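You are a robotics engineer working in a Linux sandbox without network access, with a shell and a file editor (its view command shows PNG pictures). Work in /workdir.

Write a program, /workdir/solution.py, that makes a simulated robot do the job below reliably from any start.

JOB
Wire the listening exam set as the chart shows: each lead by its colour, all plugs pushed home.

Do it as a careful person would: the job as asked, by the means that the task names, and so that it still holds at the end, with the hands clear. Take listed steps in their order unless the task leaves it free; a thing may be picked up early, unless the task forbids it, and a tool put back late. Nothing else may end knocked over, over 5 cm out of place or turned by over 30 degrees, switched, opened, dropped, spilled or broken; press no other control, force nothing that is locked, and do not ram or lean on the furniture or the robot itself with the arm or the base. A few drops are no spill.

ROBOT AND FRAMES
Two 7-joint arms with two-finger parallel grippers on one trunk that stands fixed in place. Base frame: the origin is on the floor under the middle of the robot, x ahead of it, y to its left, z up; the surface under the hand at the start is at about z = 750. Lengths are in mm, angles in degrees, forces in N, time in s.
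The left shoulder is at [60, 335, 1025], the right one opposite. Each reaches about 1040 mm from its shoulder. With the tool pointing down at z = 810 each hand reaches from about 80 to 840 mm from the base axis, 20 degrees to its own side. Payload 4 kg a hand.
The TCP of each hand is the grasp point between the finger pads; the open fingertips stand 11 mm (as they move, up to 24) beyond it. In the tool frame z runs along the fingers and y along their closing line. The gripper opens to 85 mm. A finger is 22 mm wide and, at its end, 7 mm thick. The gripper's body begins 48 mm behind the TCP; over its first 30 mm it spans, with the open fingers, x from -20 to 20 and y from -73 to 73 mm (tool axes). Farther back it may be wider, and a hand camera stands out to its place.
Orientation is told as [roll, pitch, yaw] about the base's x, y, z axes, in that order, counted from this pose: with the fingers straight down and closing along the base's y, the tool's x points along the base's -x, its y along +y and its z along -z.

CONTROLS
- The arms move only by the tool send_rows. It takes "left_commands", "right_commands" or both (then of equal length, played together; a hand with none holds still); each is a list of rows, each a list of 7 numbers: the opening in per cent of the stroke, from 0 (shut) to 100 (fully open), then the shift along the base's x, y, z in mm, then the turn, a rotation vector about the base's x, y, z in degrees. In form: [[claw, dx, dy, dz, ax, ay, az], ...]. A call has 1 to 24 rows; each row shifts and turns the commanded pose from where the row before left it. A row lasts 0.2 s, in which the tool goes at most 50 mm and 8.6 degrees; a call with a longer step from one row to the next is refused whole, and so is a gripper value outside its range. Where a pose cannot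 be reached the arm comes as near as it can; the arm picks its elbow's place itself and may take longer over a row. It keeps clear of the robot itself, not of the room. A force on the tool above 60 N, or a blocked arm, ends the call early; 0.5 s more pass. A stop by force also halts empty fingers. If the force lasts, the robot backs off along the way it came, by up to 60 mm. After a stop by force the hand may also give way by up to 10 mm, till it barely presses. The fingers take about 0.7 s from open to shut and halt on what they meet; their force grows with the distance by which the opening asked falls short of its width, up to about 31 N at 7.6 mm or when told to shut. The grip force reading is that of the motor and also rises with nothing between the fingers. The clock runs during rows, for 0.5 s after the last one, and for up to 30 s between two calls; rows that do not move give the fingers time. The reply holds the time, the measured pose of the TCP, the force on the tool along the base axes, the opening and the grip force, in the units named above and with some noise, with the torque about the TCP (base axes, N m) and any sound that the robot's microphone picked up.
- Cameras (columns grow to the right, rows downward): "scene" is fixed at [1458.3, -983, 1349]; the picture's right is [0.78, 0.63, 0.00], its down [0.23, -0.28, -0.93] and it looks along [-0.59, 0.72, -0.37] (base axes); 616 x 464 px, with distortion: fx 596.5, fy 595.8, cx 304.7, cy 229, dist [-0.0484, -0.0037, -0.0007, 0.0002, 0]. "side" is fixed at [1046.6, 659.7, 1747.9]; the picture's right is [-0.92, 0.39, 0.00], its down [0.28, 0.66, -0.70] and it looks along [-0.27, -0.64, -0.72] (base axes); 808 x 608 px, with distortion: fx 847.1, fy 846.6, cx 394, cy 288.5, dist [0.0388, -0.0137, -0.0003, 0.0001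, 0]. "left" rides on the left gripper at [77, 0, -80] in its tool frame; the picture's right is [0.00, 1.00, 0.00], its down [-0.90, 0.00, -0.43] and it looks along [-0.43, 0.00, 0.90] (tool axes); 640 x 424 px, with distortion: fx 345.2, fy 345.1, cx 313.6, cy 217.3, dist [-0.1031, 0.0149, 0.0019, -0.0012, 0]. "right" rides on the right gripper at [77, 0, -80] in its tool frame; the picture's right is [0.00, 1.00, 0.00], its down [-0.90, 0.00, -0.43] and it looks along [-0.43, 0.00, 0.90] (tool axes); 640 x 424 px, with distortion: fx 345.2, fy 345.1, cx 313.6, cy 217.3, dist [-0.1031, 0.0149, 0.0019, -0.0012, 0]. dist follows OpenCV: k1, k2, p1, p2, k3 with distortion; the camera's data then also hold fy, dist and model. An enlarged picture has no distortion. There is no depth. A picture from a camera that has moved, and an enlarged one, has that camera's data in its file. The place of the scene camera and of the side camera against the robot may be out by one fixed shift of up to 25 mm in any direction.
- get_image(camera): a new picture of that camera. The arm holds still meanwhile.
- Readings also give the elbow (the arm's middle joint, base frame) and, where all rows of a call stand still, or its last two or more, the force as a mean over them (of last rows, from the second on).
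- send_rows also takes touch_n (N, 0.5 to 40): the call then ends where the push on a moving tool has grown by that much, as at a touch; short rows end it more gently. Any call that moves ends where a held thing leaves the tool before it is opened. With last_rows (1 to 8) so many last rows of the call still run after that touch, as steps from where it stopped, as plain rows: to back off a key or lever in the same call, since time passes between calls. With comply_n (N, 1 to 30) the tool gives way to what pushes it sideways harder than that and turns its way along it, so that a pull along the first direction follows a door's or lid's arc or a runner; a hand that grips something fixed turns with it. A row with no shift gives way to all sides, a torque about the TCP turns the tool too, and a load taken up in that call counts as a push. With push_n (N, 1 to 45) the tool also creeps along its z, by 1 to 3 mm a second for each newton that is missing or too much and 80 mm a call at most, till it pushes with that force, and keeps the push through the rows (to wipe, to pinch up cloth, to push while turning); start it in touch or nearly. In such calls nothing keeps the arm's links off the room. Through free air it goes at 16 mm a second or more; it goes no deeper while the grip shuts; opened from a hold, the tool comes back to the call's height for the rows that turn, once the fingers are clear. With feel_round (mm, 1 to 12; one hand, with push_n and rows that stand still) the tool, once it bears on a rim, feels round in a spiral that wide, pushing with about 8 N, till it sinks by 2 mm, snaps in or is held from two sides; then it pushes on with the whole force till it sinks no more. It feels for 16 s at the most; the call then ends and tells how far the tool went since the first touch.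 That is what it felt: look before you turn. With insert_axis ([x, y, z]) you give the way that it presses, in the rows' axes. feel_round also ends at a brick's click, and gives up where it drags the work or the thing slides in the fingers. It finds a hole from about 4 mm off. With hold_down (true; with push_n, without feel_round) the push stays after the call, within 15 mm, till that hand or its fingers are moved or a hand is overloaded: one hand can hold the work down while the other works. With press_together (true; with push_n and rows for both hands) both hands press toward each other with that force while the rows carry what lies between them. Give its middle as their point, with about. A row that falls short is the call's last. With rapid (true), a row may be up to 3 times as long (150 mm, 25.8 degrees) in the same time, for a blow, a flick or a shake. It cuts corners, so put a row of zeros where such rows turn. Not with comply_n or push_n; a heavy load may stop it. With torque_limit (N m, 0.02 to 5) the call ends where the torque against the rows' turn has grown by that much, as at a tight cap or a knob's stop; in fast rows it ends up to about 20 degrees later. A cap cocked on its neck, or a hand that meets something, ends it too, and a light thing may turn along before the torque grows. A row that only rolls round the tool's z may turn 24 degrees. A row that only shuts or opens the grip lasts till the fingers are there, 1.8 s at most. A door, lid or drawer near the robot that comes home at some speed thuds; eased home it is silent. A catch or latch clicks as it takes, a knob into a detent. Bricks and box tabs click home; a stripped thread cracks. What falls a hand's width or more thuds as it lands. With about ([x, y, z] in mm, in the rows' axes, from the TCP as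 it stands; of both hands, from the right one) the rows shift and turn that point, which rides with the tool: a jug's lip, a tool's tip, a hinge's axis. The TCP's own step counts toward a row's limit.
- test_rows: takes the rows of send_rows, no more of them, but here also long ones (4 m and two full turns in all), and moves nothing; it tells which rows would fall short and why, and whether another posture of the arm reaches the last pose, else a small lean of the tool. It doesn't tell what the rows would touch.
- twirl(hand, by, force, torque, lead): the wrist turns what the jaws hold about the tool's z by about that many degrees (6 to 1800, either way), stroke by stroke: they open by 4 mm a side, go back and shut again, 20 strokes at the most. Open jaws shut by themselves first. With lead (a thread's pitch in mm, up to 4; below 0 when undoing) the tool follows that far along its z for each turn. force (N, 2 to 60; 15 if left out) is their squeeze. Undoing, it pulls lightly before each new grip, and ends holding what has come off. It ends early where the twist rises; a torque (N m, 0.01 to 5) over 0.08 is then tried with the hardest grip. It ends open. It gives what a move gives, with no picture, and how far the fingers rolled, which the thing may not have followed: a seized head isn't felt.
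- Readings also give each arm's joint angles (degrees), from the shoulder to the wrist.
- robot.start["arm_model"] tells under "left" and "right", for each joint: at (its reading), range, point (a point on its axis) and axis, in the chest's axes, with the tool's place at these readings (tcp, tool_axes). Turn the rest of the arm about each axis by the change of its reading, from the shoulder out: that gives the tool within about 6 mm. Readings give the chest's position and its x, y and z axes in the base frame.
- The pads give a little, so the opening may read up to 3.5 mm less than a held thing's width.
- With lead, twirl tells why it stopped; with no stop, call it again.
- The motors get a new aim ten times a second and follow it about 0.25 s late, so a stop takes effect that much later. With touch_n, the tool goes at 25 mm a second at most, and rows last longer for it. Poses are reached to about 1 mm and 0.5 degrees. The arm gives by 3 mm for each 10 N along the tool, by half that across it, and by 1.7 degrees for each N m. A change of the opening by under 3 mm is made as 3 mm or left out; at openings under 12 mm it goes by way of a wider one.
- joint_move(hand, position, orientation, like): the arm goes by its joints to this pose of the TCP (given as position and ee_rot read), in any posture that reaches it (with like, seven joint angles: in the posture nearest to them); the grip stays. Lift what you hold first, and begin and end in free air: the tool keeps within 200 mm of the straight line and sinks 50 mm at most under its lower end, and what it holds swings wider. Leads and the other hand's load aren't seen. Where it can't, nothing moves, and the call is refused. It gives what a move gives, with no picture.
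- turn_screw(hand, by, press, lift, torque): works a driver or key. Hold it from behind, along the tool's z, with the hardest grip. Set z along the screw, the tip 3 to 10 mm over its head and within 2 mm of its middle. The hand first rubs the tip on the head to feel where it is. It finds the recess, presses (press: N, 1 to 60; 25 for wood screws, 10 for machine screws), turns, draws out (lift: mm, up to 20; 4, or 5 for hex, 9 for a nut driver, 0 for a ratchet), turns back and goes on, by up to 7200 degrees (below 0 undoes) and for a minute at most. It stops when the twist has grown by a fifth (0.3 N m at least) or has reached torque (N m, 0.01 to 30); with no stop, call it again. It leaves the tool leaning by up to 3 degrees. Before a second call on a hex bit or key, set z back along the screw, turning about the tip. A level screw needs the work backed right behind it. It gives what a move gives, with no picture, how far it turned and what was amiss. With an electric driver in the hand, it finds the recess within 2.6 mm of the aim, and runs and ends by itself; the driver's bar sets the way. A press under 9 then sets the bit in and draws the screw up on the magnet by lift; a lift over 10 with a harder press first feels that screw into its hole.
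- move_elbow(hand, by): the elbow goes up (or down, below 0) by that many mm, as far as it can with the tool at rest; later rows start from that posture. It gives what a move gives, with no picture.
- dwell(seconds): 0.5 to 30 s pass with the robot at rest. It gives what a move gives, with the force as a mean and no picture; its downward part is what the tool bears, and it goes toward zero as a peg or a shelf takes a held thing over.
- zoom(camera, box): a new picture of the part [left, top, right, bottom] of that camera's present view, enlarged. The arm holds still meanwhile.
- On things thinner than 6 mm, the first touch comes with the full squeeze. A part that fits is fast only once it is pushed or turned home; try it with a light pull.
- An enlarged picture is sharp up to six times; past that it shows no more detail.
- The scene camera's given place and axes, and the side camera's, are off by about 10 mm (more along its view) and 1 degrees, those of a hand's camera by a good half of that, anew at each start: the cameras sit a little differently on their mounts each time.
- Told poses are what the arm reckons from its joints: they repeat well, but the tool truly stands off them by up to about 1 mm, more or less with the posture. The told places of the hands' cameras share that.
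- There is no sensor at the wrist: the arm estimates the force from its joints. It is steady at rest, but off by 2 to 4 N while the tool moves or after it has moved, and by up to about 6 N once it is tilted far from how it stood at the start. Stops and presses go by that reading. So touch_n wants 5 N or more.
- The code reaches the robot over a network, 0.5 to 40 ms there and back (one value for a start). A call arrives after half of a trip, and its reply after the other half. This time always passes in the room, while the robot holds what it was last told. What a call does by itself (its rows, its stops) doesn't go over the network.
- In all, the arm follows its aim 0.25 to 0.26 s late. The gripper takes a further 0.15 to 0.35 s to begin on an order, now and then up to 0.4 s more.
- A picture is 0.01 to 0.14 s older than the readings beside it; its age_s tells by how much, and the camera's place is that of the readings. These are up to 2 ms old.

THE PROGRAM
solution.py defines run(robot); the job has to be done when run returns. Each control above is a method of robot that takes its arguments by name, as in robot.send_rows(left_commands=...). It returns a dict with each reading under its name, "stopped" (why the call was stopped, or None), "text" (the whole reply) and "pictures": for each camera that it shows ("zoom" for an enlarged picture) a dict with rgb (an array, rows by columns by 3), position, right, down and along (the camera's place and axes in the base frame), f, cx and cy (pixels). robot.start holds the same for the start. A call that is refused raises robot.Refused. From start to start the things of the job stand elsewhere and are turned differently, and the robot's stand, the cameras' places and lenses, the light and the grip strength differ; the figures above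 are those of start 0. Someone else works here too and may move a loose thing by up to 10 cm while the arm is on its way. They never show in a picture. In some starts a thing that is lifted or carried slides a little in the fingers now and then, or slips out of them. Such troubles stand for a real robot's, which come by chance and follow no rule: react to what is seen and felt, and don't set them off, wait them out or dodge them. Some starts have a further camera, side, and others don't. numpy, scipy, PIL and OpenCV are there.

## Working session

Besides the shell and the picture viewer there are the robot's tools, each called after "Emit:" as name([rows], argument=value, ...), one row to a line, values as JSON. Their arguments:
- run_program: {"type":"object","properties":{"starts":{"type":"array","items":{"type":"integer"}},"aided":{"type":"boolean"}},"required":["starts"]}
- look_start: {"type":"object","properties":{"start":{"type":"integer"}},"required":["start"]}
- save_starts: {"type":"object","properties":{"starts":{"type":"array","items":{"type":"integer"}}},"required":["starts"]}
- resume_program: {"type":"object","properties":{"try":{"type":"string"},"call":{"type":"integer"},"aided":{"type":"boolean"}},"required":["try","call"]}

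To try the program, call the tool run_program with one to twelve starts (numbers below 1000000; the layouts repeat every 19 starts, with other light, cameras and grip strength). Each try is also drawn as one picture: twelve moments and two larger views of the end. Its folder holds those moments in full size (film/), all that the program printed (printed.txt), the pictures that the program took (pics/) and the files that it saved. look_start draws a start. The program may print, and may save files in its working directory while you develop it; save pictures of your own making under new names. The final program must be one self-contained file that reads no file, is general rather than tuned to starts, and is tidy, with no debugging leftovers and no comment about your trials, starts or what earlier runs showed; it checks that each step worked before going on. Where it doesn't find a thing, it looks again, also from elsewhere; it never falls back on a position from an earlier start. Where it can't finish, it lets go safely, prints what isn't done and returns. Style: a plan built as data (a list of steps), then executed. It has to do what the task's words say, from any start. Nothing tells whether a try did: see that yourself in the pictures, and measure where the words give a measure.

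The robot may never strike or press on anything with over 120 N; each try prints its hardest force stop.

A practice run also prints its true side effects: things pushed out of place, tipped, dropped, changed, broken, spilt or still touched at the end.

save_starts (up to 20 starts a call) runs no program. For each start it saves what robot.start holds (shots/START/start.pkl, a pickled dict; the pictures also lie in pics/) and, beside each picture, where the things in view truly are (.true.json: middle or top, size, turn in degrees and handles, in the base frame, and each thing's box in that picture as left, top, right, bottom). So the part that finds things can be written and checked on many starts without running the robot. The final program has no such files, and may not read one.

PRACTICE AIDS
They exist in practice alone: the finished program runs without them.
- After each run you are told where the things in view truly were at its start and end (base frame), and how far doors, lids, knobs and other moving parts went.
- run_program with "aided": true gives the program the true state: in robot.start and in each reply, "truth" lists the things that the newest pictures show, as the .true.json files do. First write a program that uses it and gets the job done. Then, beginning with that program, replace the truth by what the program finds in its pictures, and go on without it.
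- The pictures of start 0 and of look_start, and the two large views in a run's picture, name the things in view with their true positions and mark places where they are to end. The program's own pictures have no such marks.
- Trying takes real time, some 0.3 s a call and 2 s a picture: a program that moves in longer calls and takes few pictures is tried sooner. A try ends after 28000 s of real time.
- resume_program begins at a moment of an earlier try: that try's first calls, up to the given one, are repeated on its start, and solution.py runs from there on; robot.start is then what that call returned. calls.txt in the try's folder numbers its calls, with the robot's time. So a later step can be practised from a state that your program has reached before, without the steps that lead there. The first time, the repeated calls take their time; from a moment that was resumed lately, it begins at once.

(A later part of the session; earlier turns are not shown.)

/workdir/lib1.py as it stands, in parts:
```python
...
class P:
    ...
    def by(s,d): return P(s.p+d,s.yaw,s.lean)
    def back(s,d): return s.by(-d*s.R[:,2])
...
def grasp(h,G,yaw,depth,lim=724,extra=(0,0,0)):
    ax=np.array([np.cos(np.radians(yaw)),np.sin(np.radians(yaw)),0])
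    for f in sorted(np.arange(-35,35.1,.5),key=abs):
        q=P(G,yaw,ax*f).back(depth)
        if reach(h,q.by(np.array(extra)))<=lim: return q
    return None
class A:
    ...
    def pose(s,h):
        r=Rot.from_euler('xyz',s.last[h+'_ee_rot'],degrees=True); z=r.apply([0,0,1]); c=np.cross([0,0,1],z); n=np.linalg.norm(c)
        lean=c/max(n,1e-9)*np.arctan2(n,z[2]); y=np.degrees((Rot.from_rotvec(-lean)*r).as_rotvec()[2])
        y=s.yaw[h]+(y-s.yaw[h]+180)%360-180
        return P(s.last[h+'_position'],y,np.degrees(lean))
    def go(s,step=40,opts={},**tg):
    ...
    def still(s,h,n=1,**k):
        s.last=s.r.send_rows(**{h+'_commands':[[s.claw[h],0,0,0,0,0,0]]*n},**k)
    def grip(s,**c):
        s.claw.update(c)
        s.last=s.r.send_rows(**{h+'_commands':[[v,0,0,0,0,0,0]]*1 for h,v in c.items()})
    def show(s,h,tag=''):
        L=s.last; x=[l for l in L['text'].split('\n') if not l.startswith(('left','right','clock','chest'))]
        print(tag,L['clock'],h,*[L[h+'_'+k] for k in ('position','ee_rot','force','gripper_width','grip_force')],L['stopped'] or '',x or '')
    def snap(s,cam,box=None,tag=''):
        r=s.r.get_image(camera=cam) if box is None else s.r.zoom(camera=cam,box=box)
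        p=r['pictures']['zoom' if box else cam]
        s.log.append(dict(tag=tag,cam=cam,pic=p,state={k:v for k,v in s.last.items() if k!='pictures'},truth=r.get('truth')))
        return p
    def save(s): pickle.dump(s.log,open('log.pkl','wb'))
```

View /workdir/view/a.jpg

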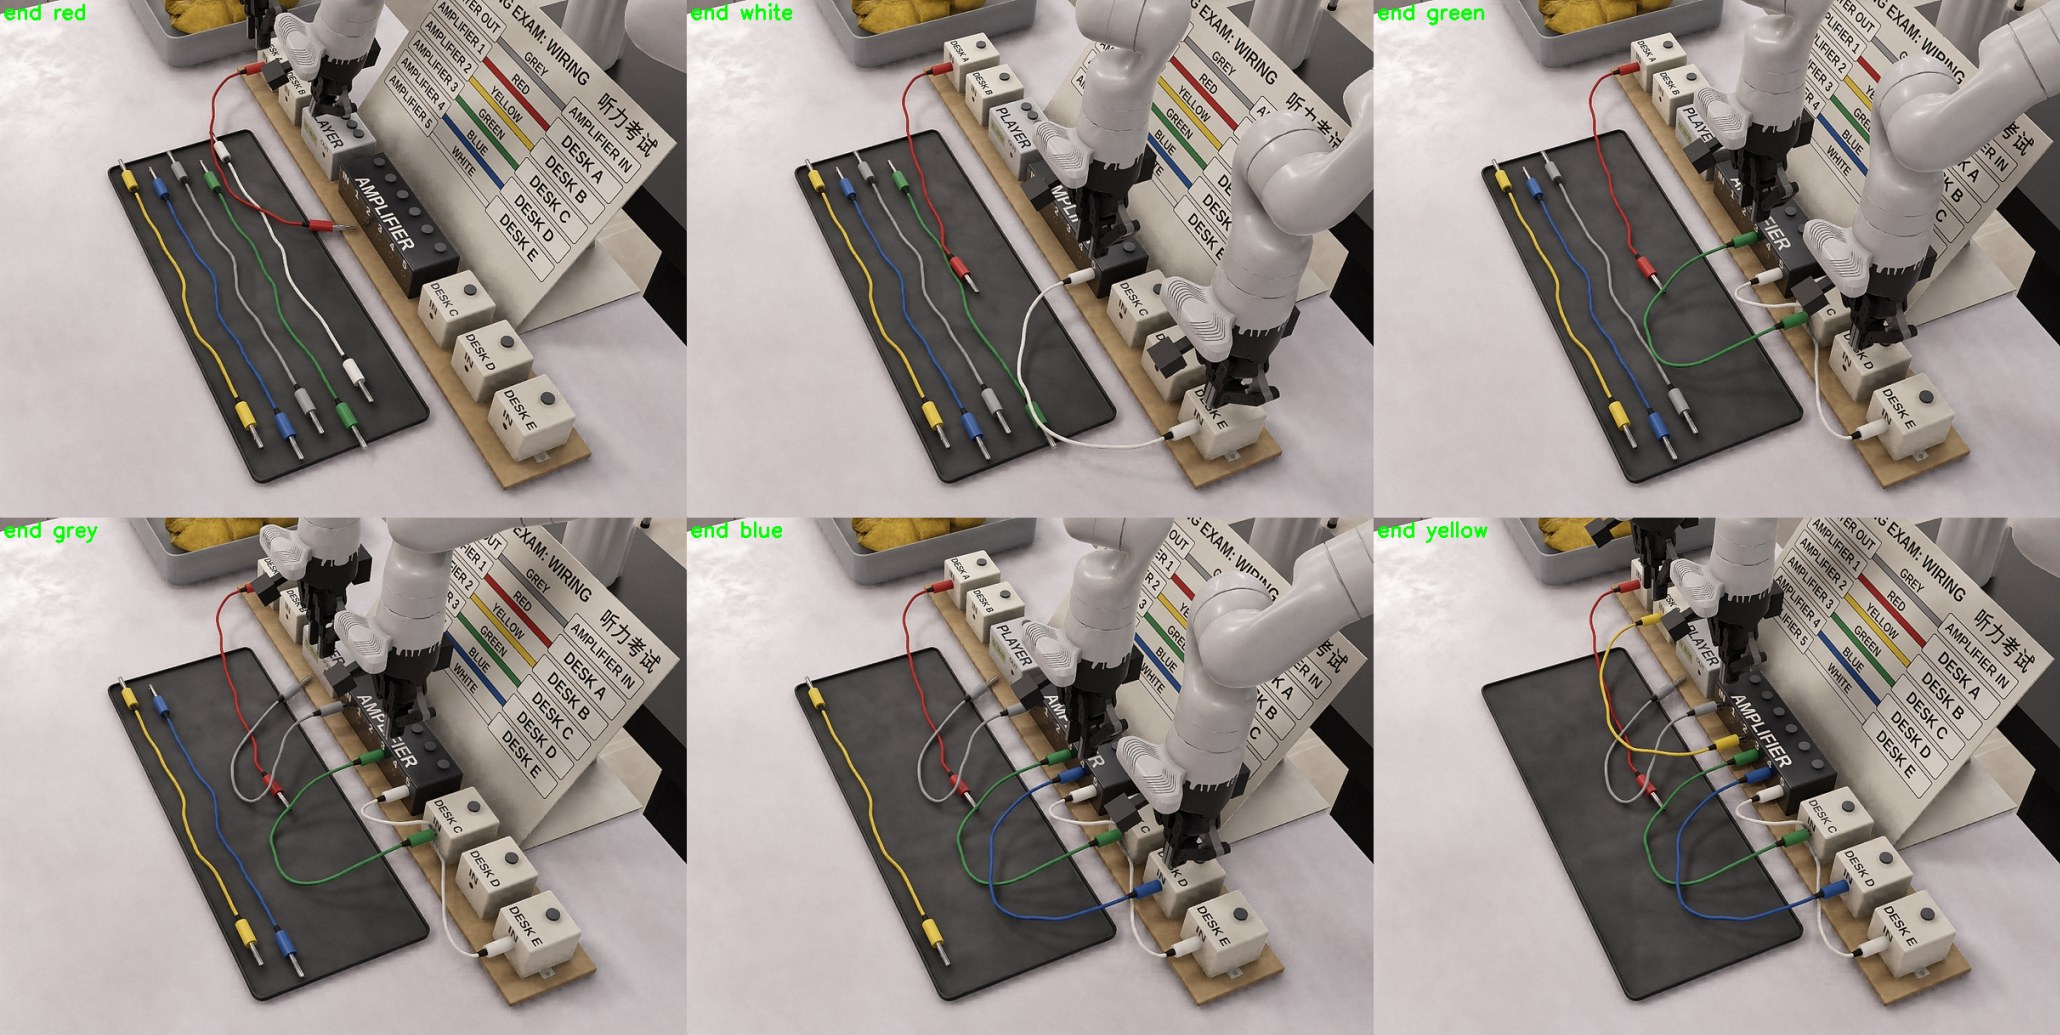

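View /workdir/view/b.jpg

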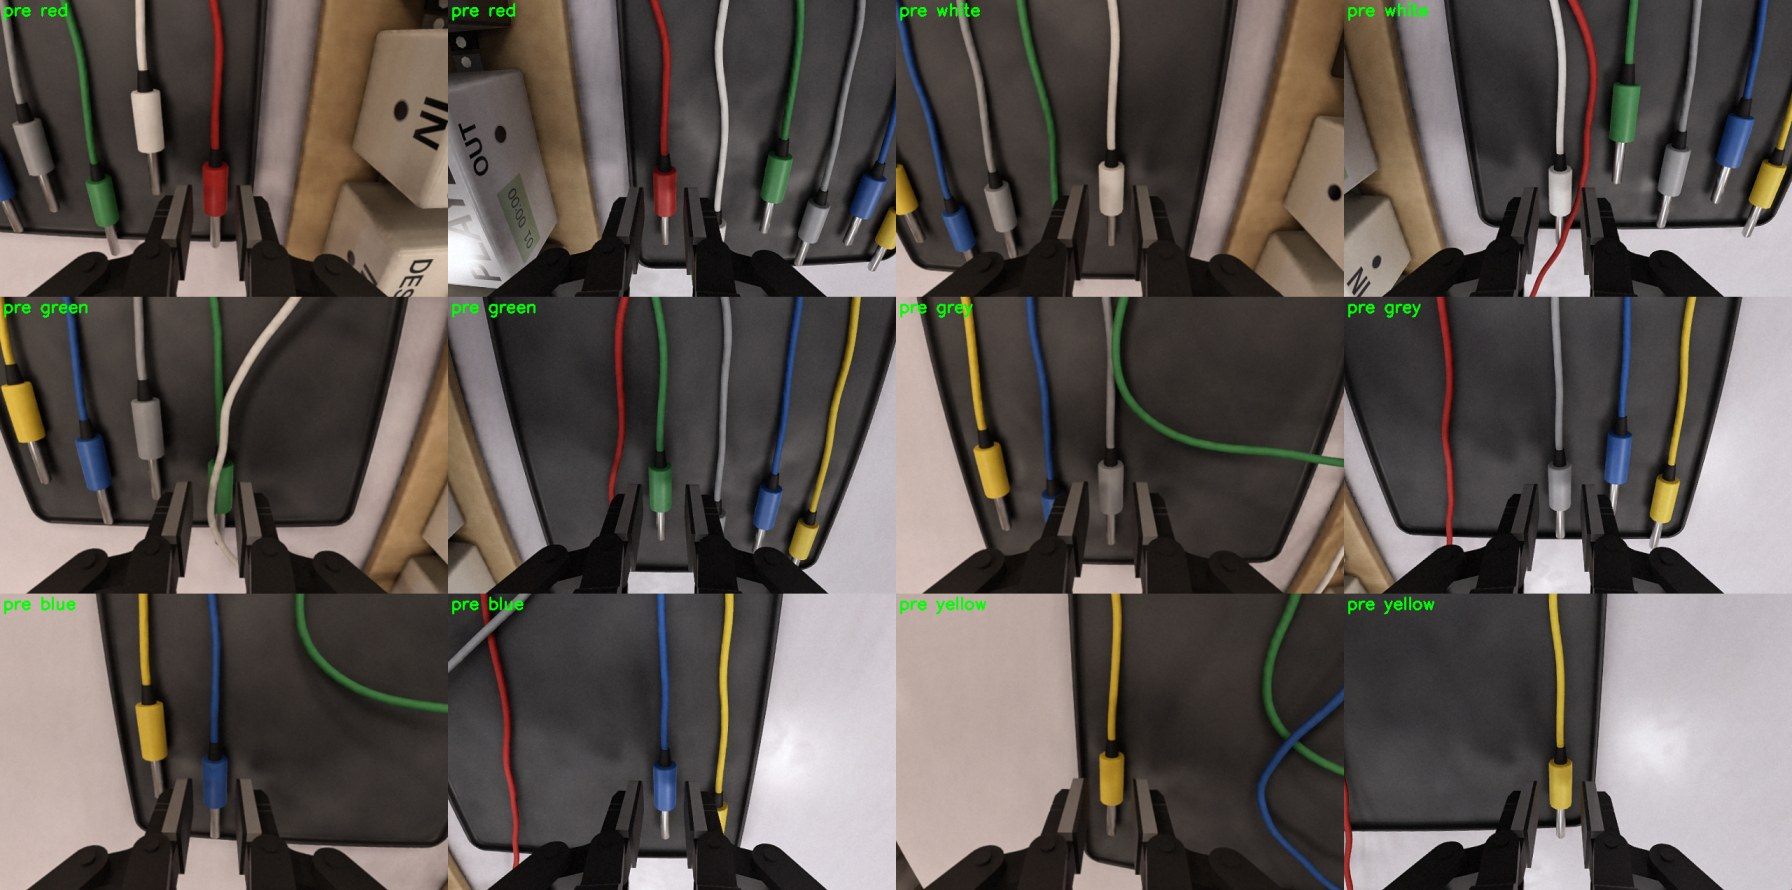

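View /workdir/view/c.jpg

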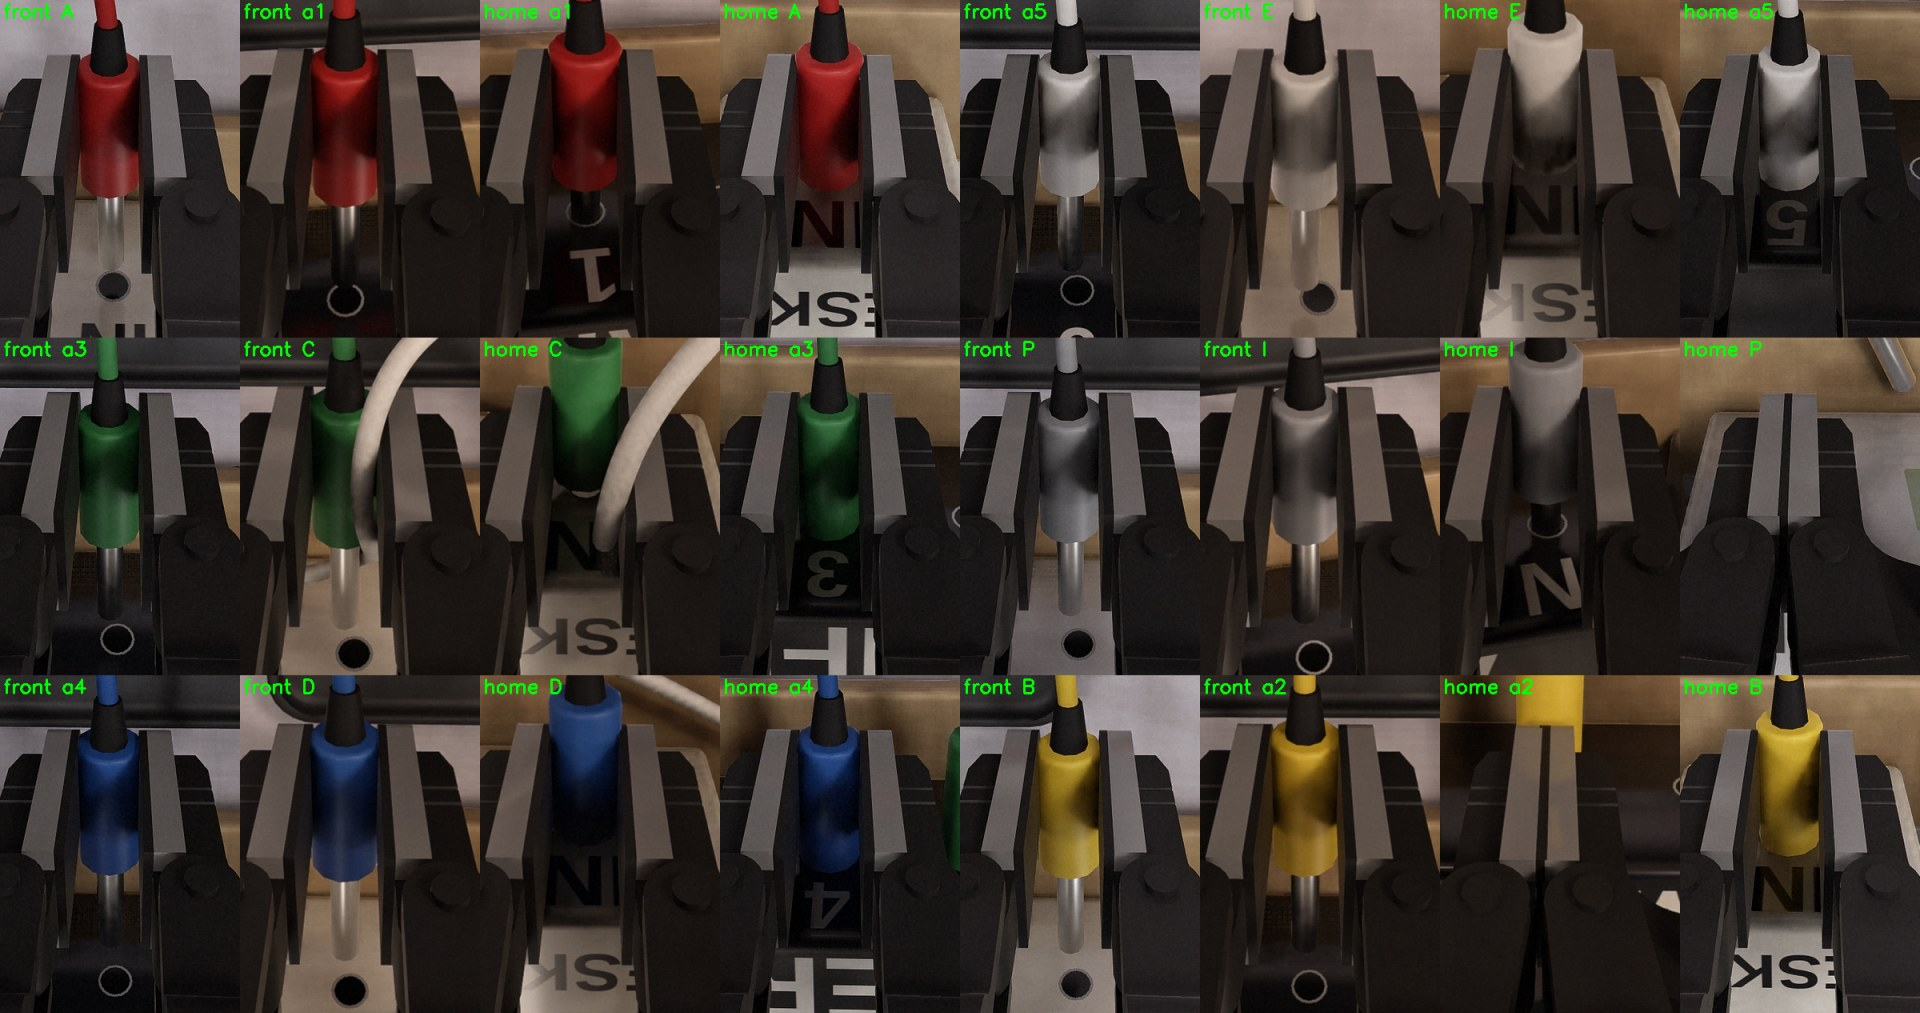

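```bash
cd /workdir; cat lib1.py > solution.py; cat >> solution.py <<'E'
S=dict(A=-440.7,B=-360.7,P=-235,I=-170,a1=-138,a2=-106,a3=-74,a4=-42,a5=-10,C=60,D=140,E=220)
TOPS=[(-440,-440),(-360,-360),(-285,-230),(-172,-8),(60,60),(140,140),(220,220)]
SG={'left':1,'right':-1}; OT={'left':'right','right':'left'}
def run(robot):
    a=A(robot)
    try: job(a)
    finally: a.save()
def reds(T): return sorted([t['centre'] for t in T if t['name']=='red plug'],key=lambda c:c[1])
def job(a):
    r=np.array(reds(a.r.start['truth'])); d=r[1]-r[0]; th=np.degrees(np.arctan2(-d[0],d[1])); M=Rot.from_euler('z',th,degrees=True)
    W=lambda x,y,z: r.mean(0)+M.apply([x-642,y+85,z-761]); X=M.apply([1,0,0])
    def brace(h,y):
        c=[np.clip(y+SG[h]*165,*t) for t in TOPS]; c=min([v for v in c if (v-y)*SG[h]>=155],key=lambda v:abs(v-y))
        q=grasp(h,W(554,c,816),180+th,24,extra=(0,0,30)); a.claw[h]=0
        a.go(**{h:q.by([0,0,25])}); a.go(**{h:q.by([0,0,3])})
        a.still(h,2,push_n=40,hold_down=True,insert_axis=[0.2,0,-0.98]); a.show(h,'brace')
    def home(h,k):
        q=grasp(h,W(570+12+30+11+3,S[k],791),180+th,12)
        a.go(**{h:q},step=12); a.grip(**{h:11}); a.show(h,'around')
        a.snap(h,[194,200,434,424],tag='around '+k)
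        for i in range(20):
            a.last=a.r.send_rows(**{h+'_commands':[[11,*(-2*X),0,0,0]]}); a.show(h,'push')
            if 'snap' in a.last['text'] or a.last[h+'_force'][0]>42 or a.last['stopped']: break
        a.show(OT[h],'other'); a.snap(h,[194,200,434,424],tag='home '+k)
        a.last=a.r.send_rows(**{h+'_commands':[[11,*(5*X),0,0,0]]*3}); a.show(h,'back')
        a.grip(**{h:26}); a.snap(h,[194,200,434,424],tag='free '+k); print(reds(a.log[-1]['truth']))
        a.go(**{h:a.pose(h).back(60)})
    def seat(h,k):
        q=grasp(h,W(629,S[k],791),180+th,19)
        a.go(**{h:q},step=15); a.go(**{h:q}); a.snap(h,[194,200,434,424],tag='front '+k); a.show(h,'front'); print(reds(a.log[-1]['truth']))
        a.go(**{h:q.by(-14*X)},step=4); a.show(h,'seat')
        for i in range(5):
            a.last=a.r.send_rows(**{h+'_commands':[[0,*(-2.5*X),0,0,0]]}); a.show(h,'seat')
        a.grip(**{h:26}); a.snap(h,[194,200,434,424],tag='seated '+k); print(reds(a.log[-1]['truth']))
    a.go(left=P([600,250,1040],45),right=P([600,-350,1040],315))
    a.claw=dict(left=25,right=25)
    g={h:grasp(h,W(642,-85+SG[h]*194,761),180-90*SG[h]+th,19) for h in SG}
    a.go(**{h:g[h].back(60) for h in SG}); a.go(**{h:g[h].back(25) for h in SG})
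    a.snap('scene',tag='pre'); print('moved?',r.tolist(),reds(a.log[-1]['truth']))
    a.go(step=6,**g); a.grip(left=0,right=0)
    for h in SG: a.show(h,'shut'); a.snap(h,[194,200,434,424],tag='shut')
    a.go(step=10,**{h:g[h].back(20).by([0,-SG[h]*3,0]) for h in SG})
    a.go(step=15,**{h:grasp(h,W(642,-85+SG[h]*180,830),180-90*SG[h],19) for h in SG})
    a.go(step=20,left=grasp('left',W(655,-138,825),180,19),right=grasp('right',W(655,-440,825),180,19))
    seat('right','A'); a.go(right=a.pose('right').back(55))
    brace('right',-138)
    seat('left','a1'); home('left','a1')
    a.go(right=a.pose('right').by([0,0,50]))
    a.claw['right']=26
    a.go(right=grasp('right',W(626,-440,850),180,12),left=grasp('left',W(590,-200,845),180,24))
    brace('left',-440); home('right','A')
    a.go(left=a.pose('left').by([0,0,50]))
E
```

```text
(no output)
```

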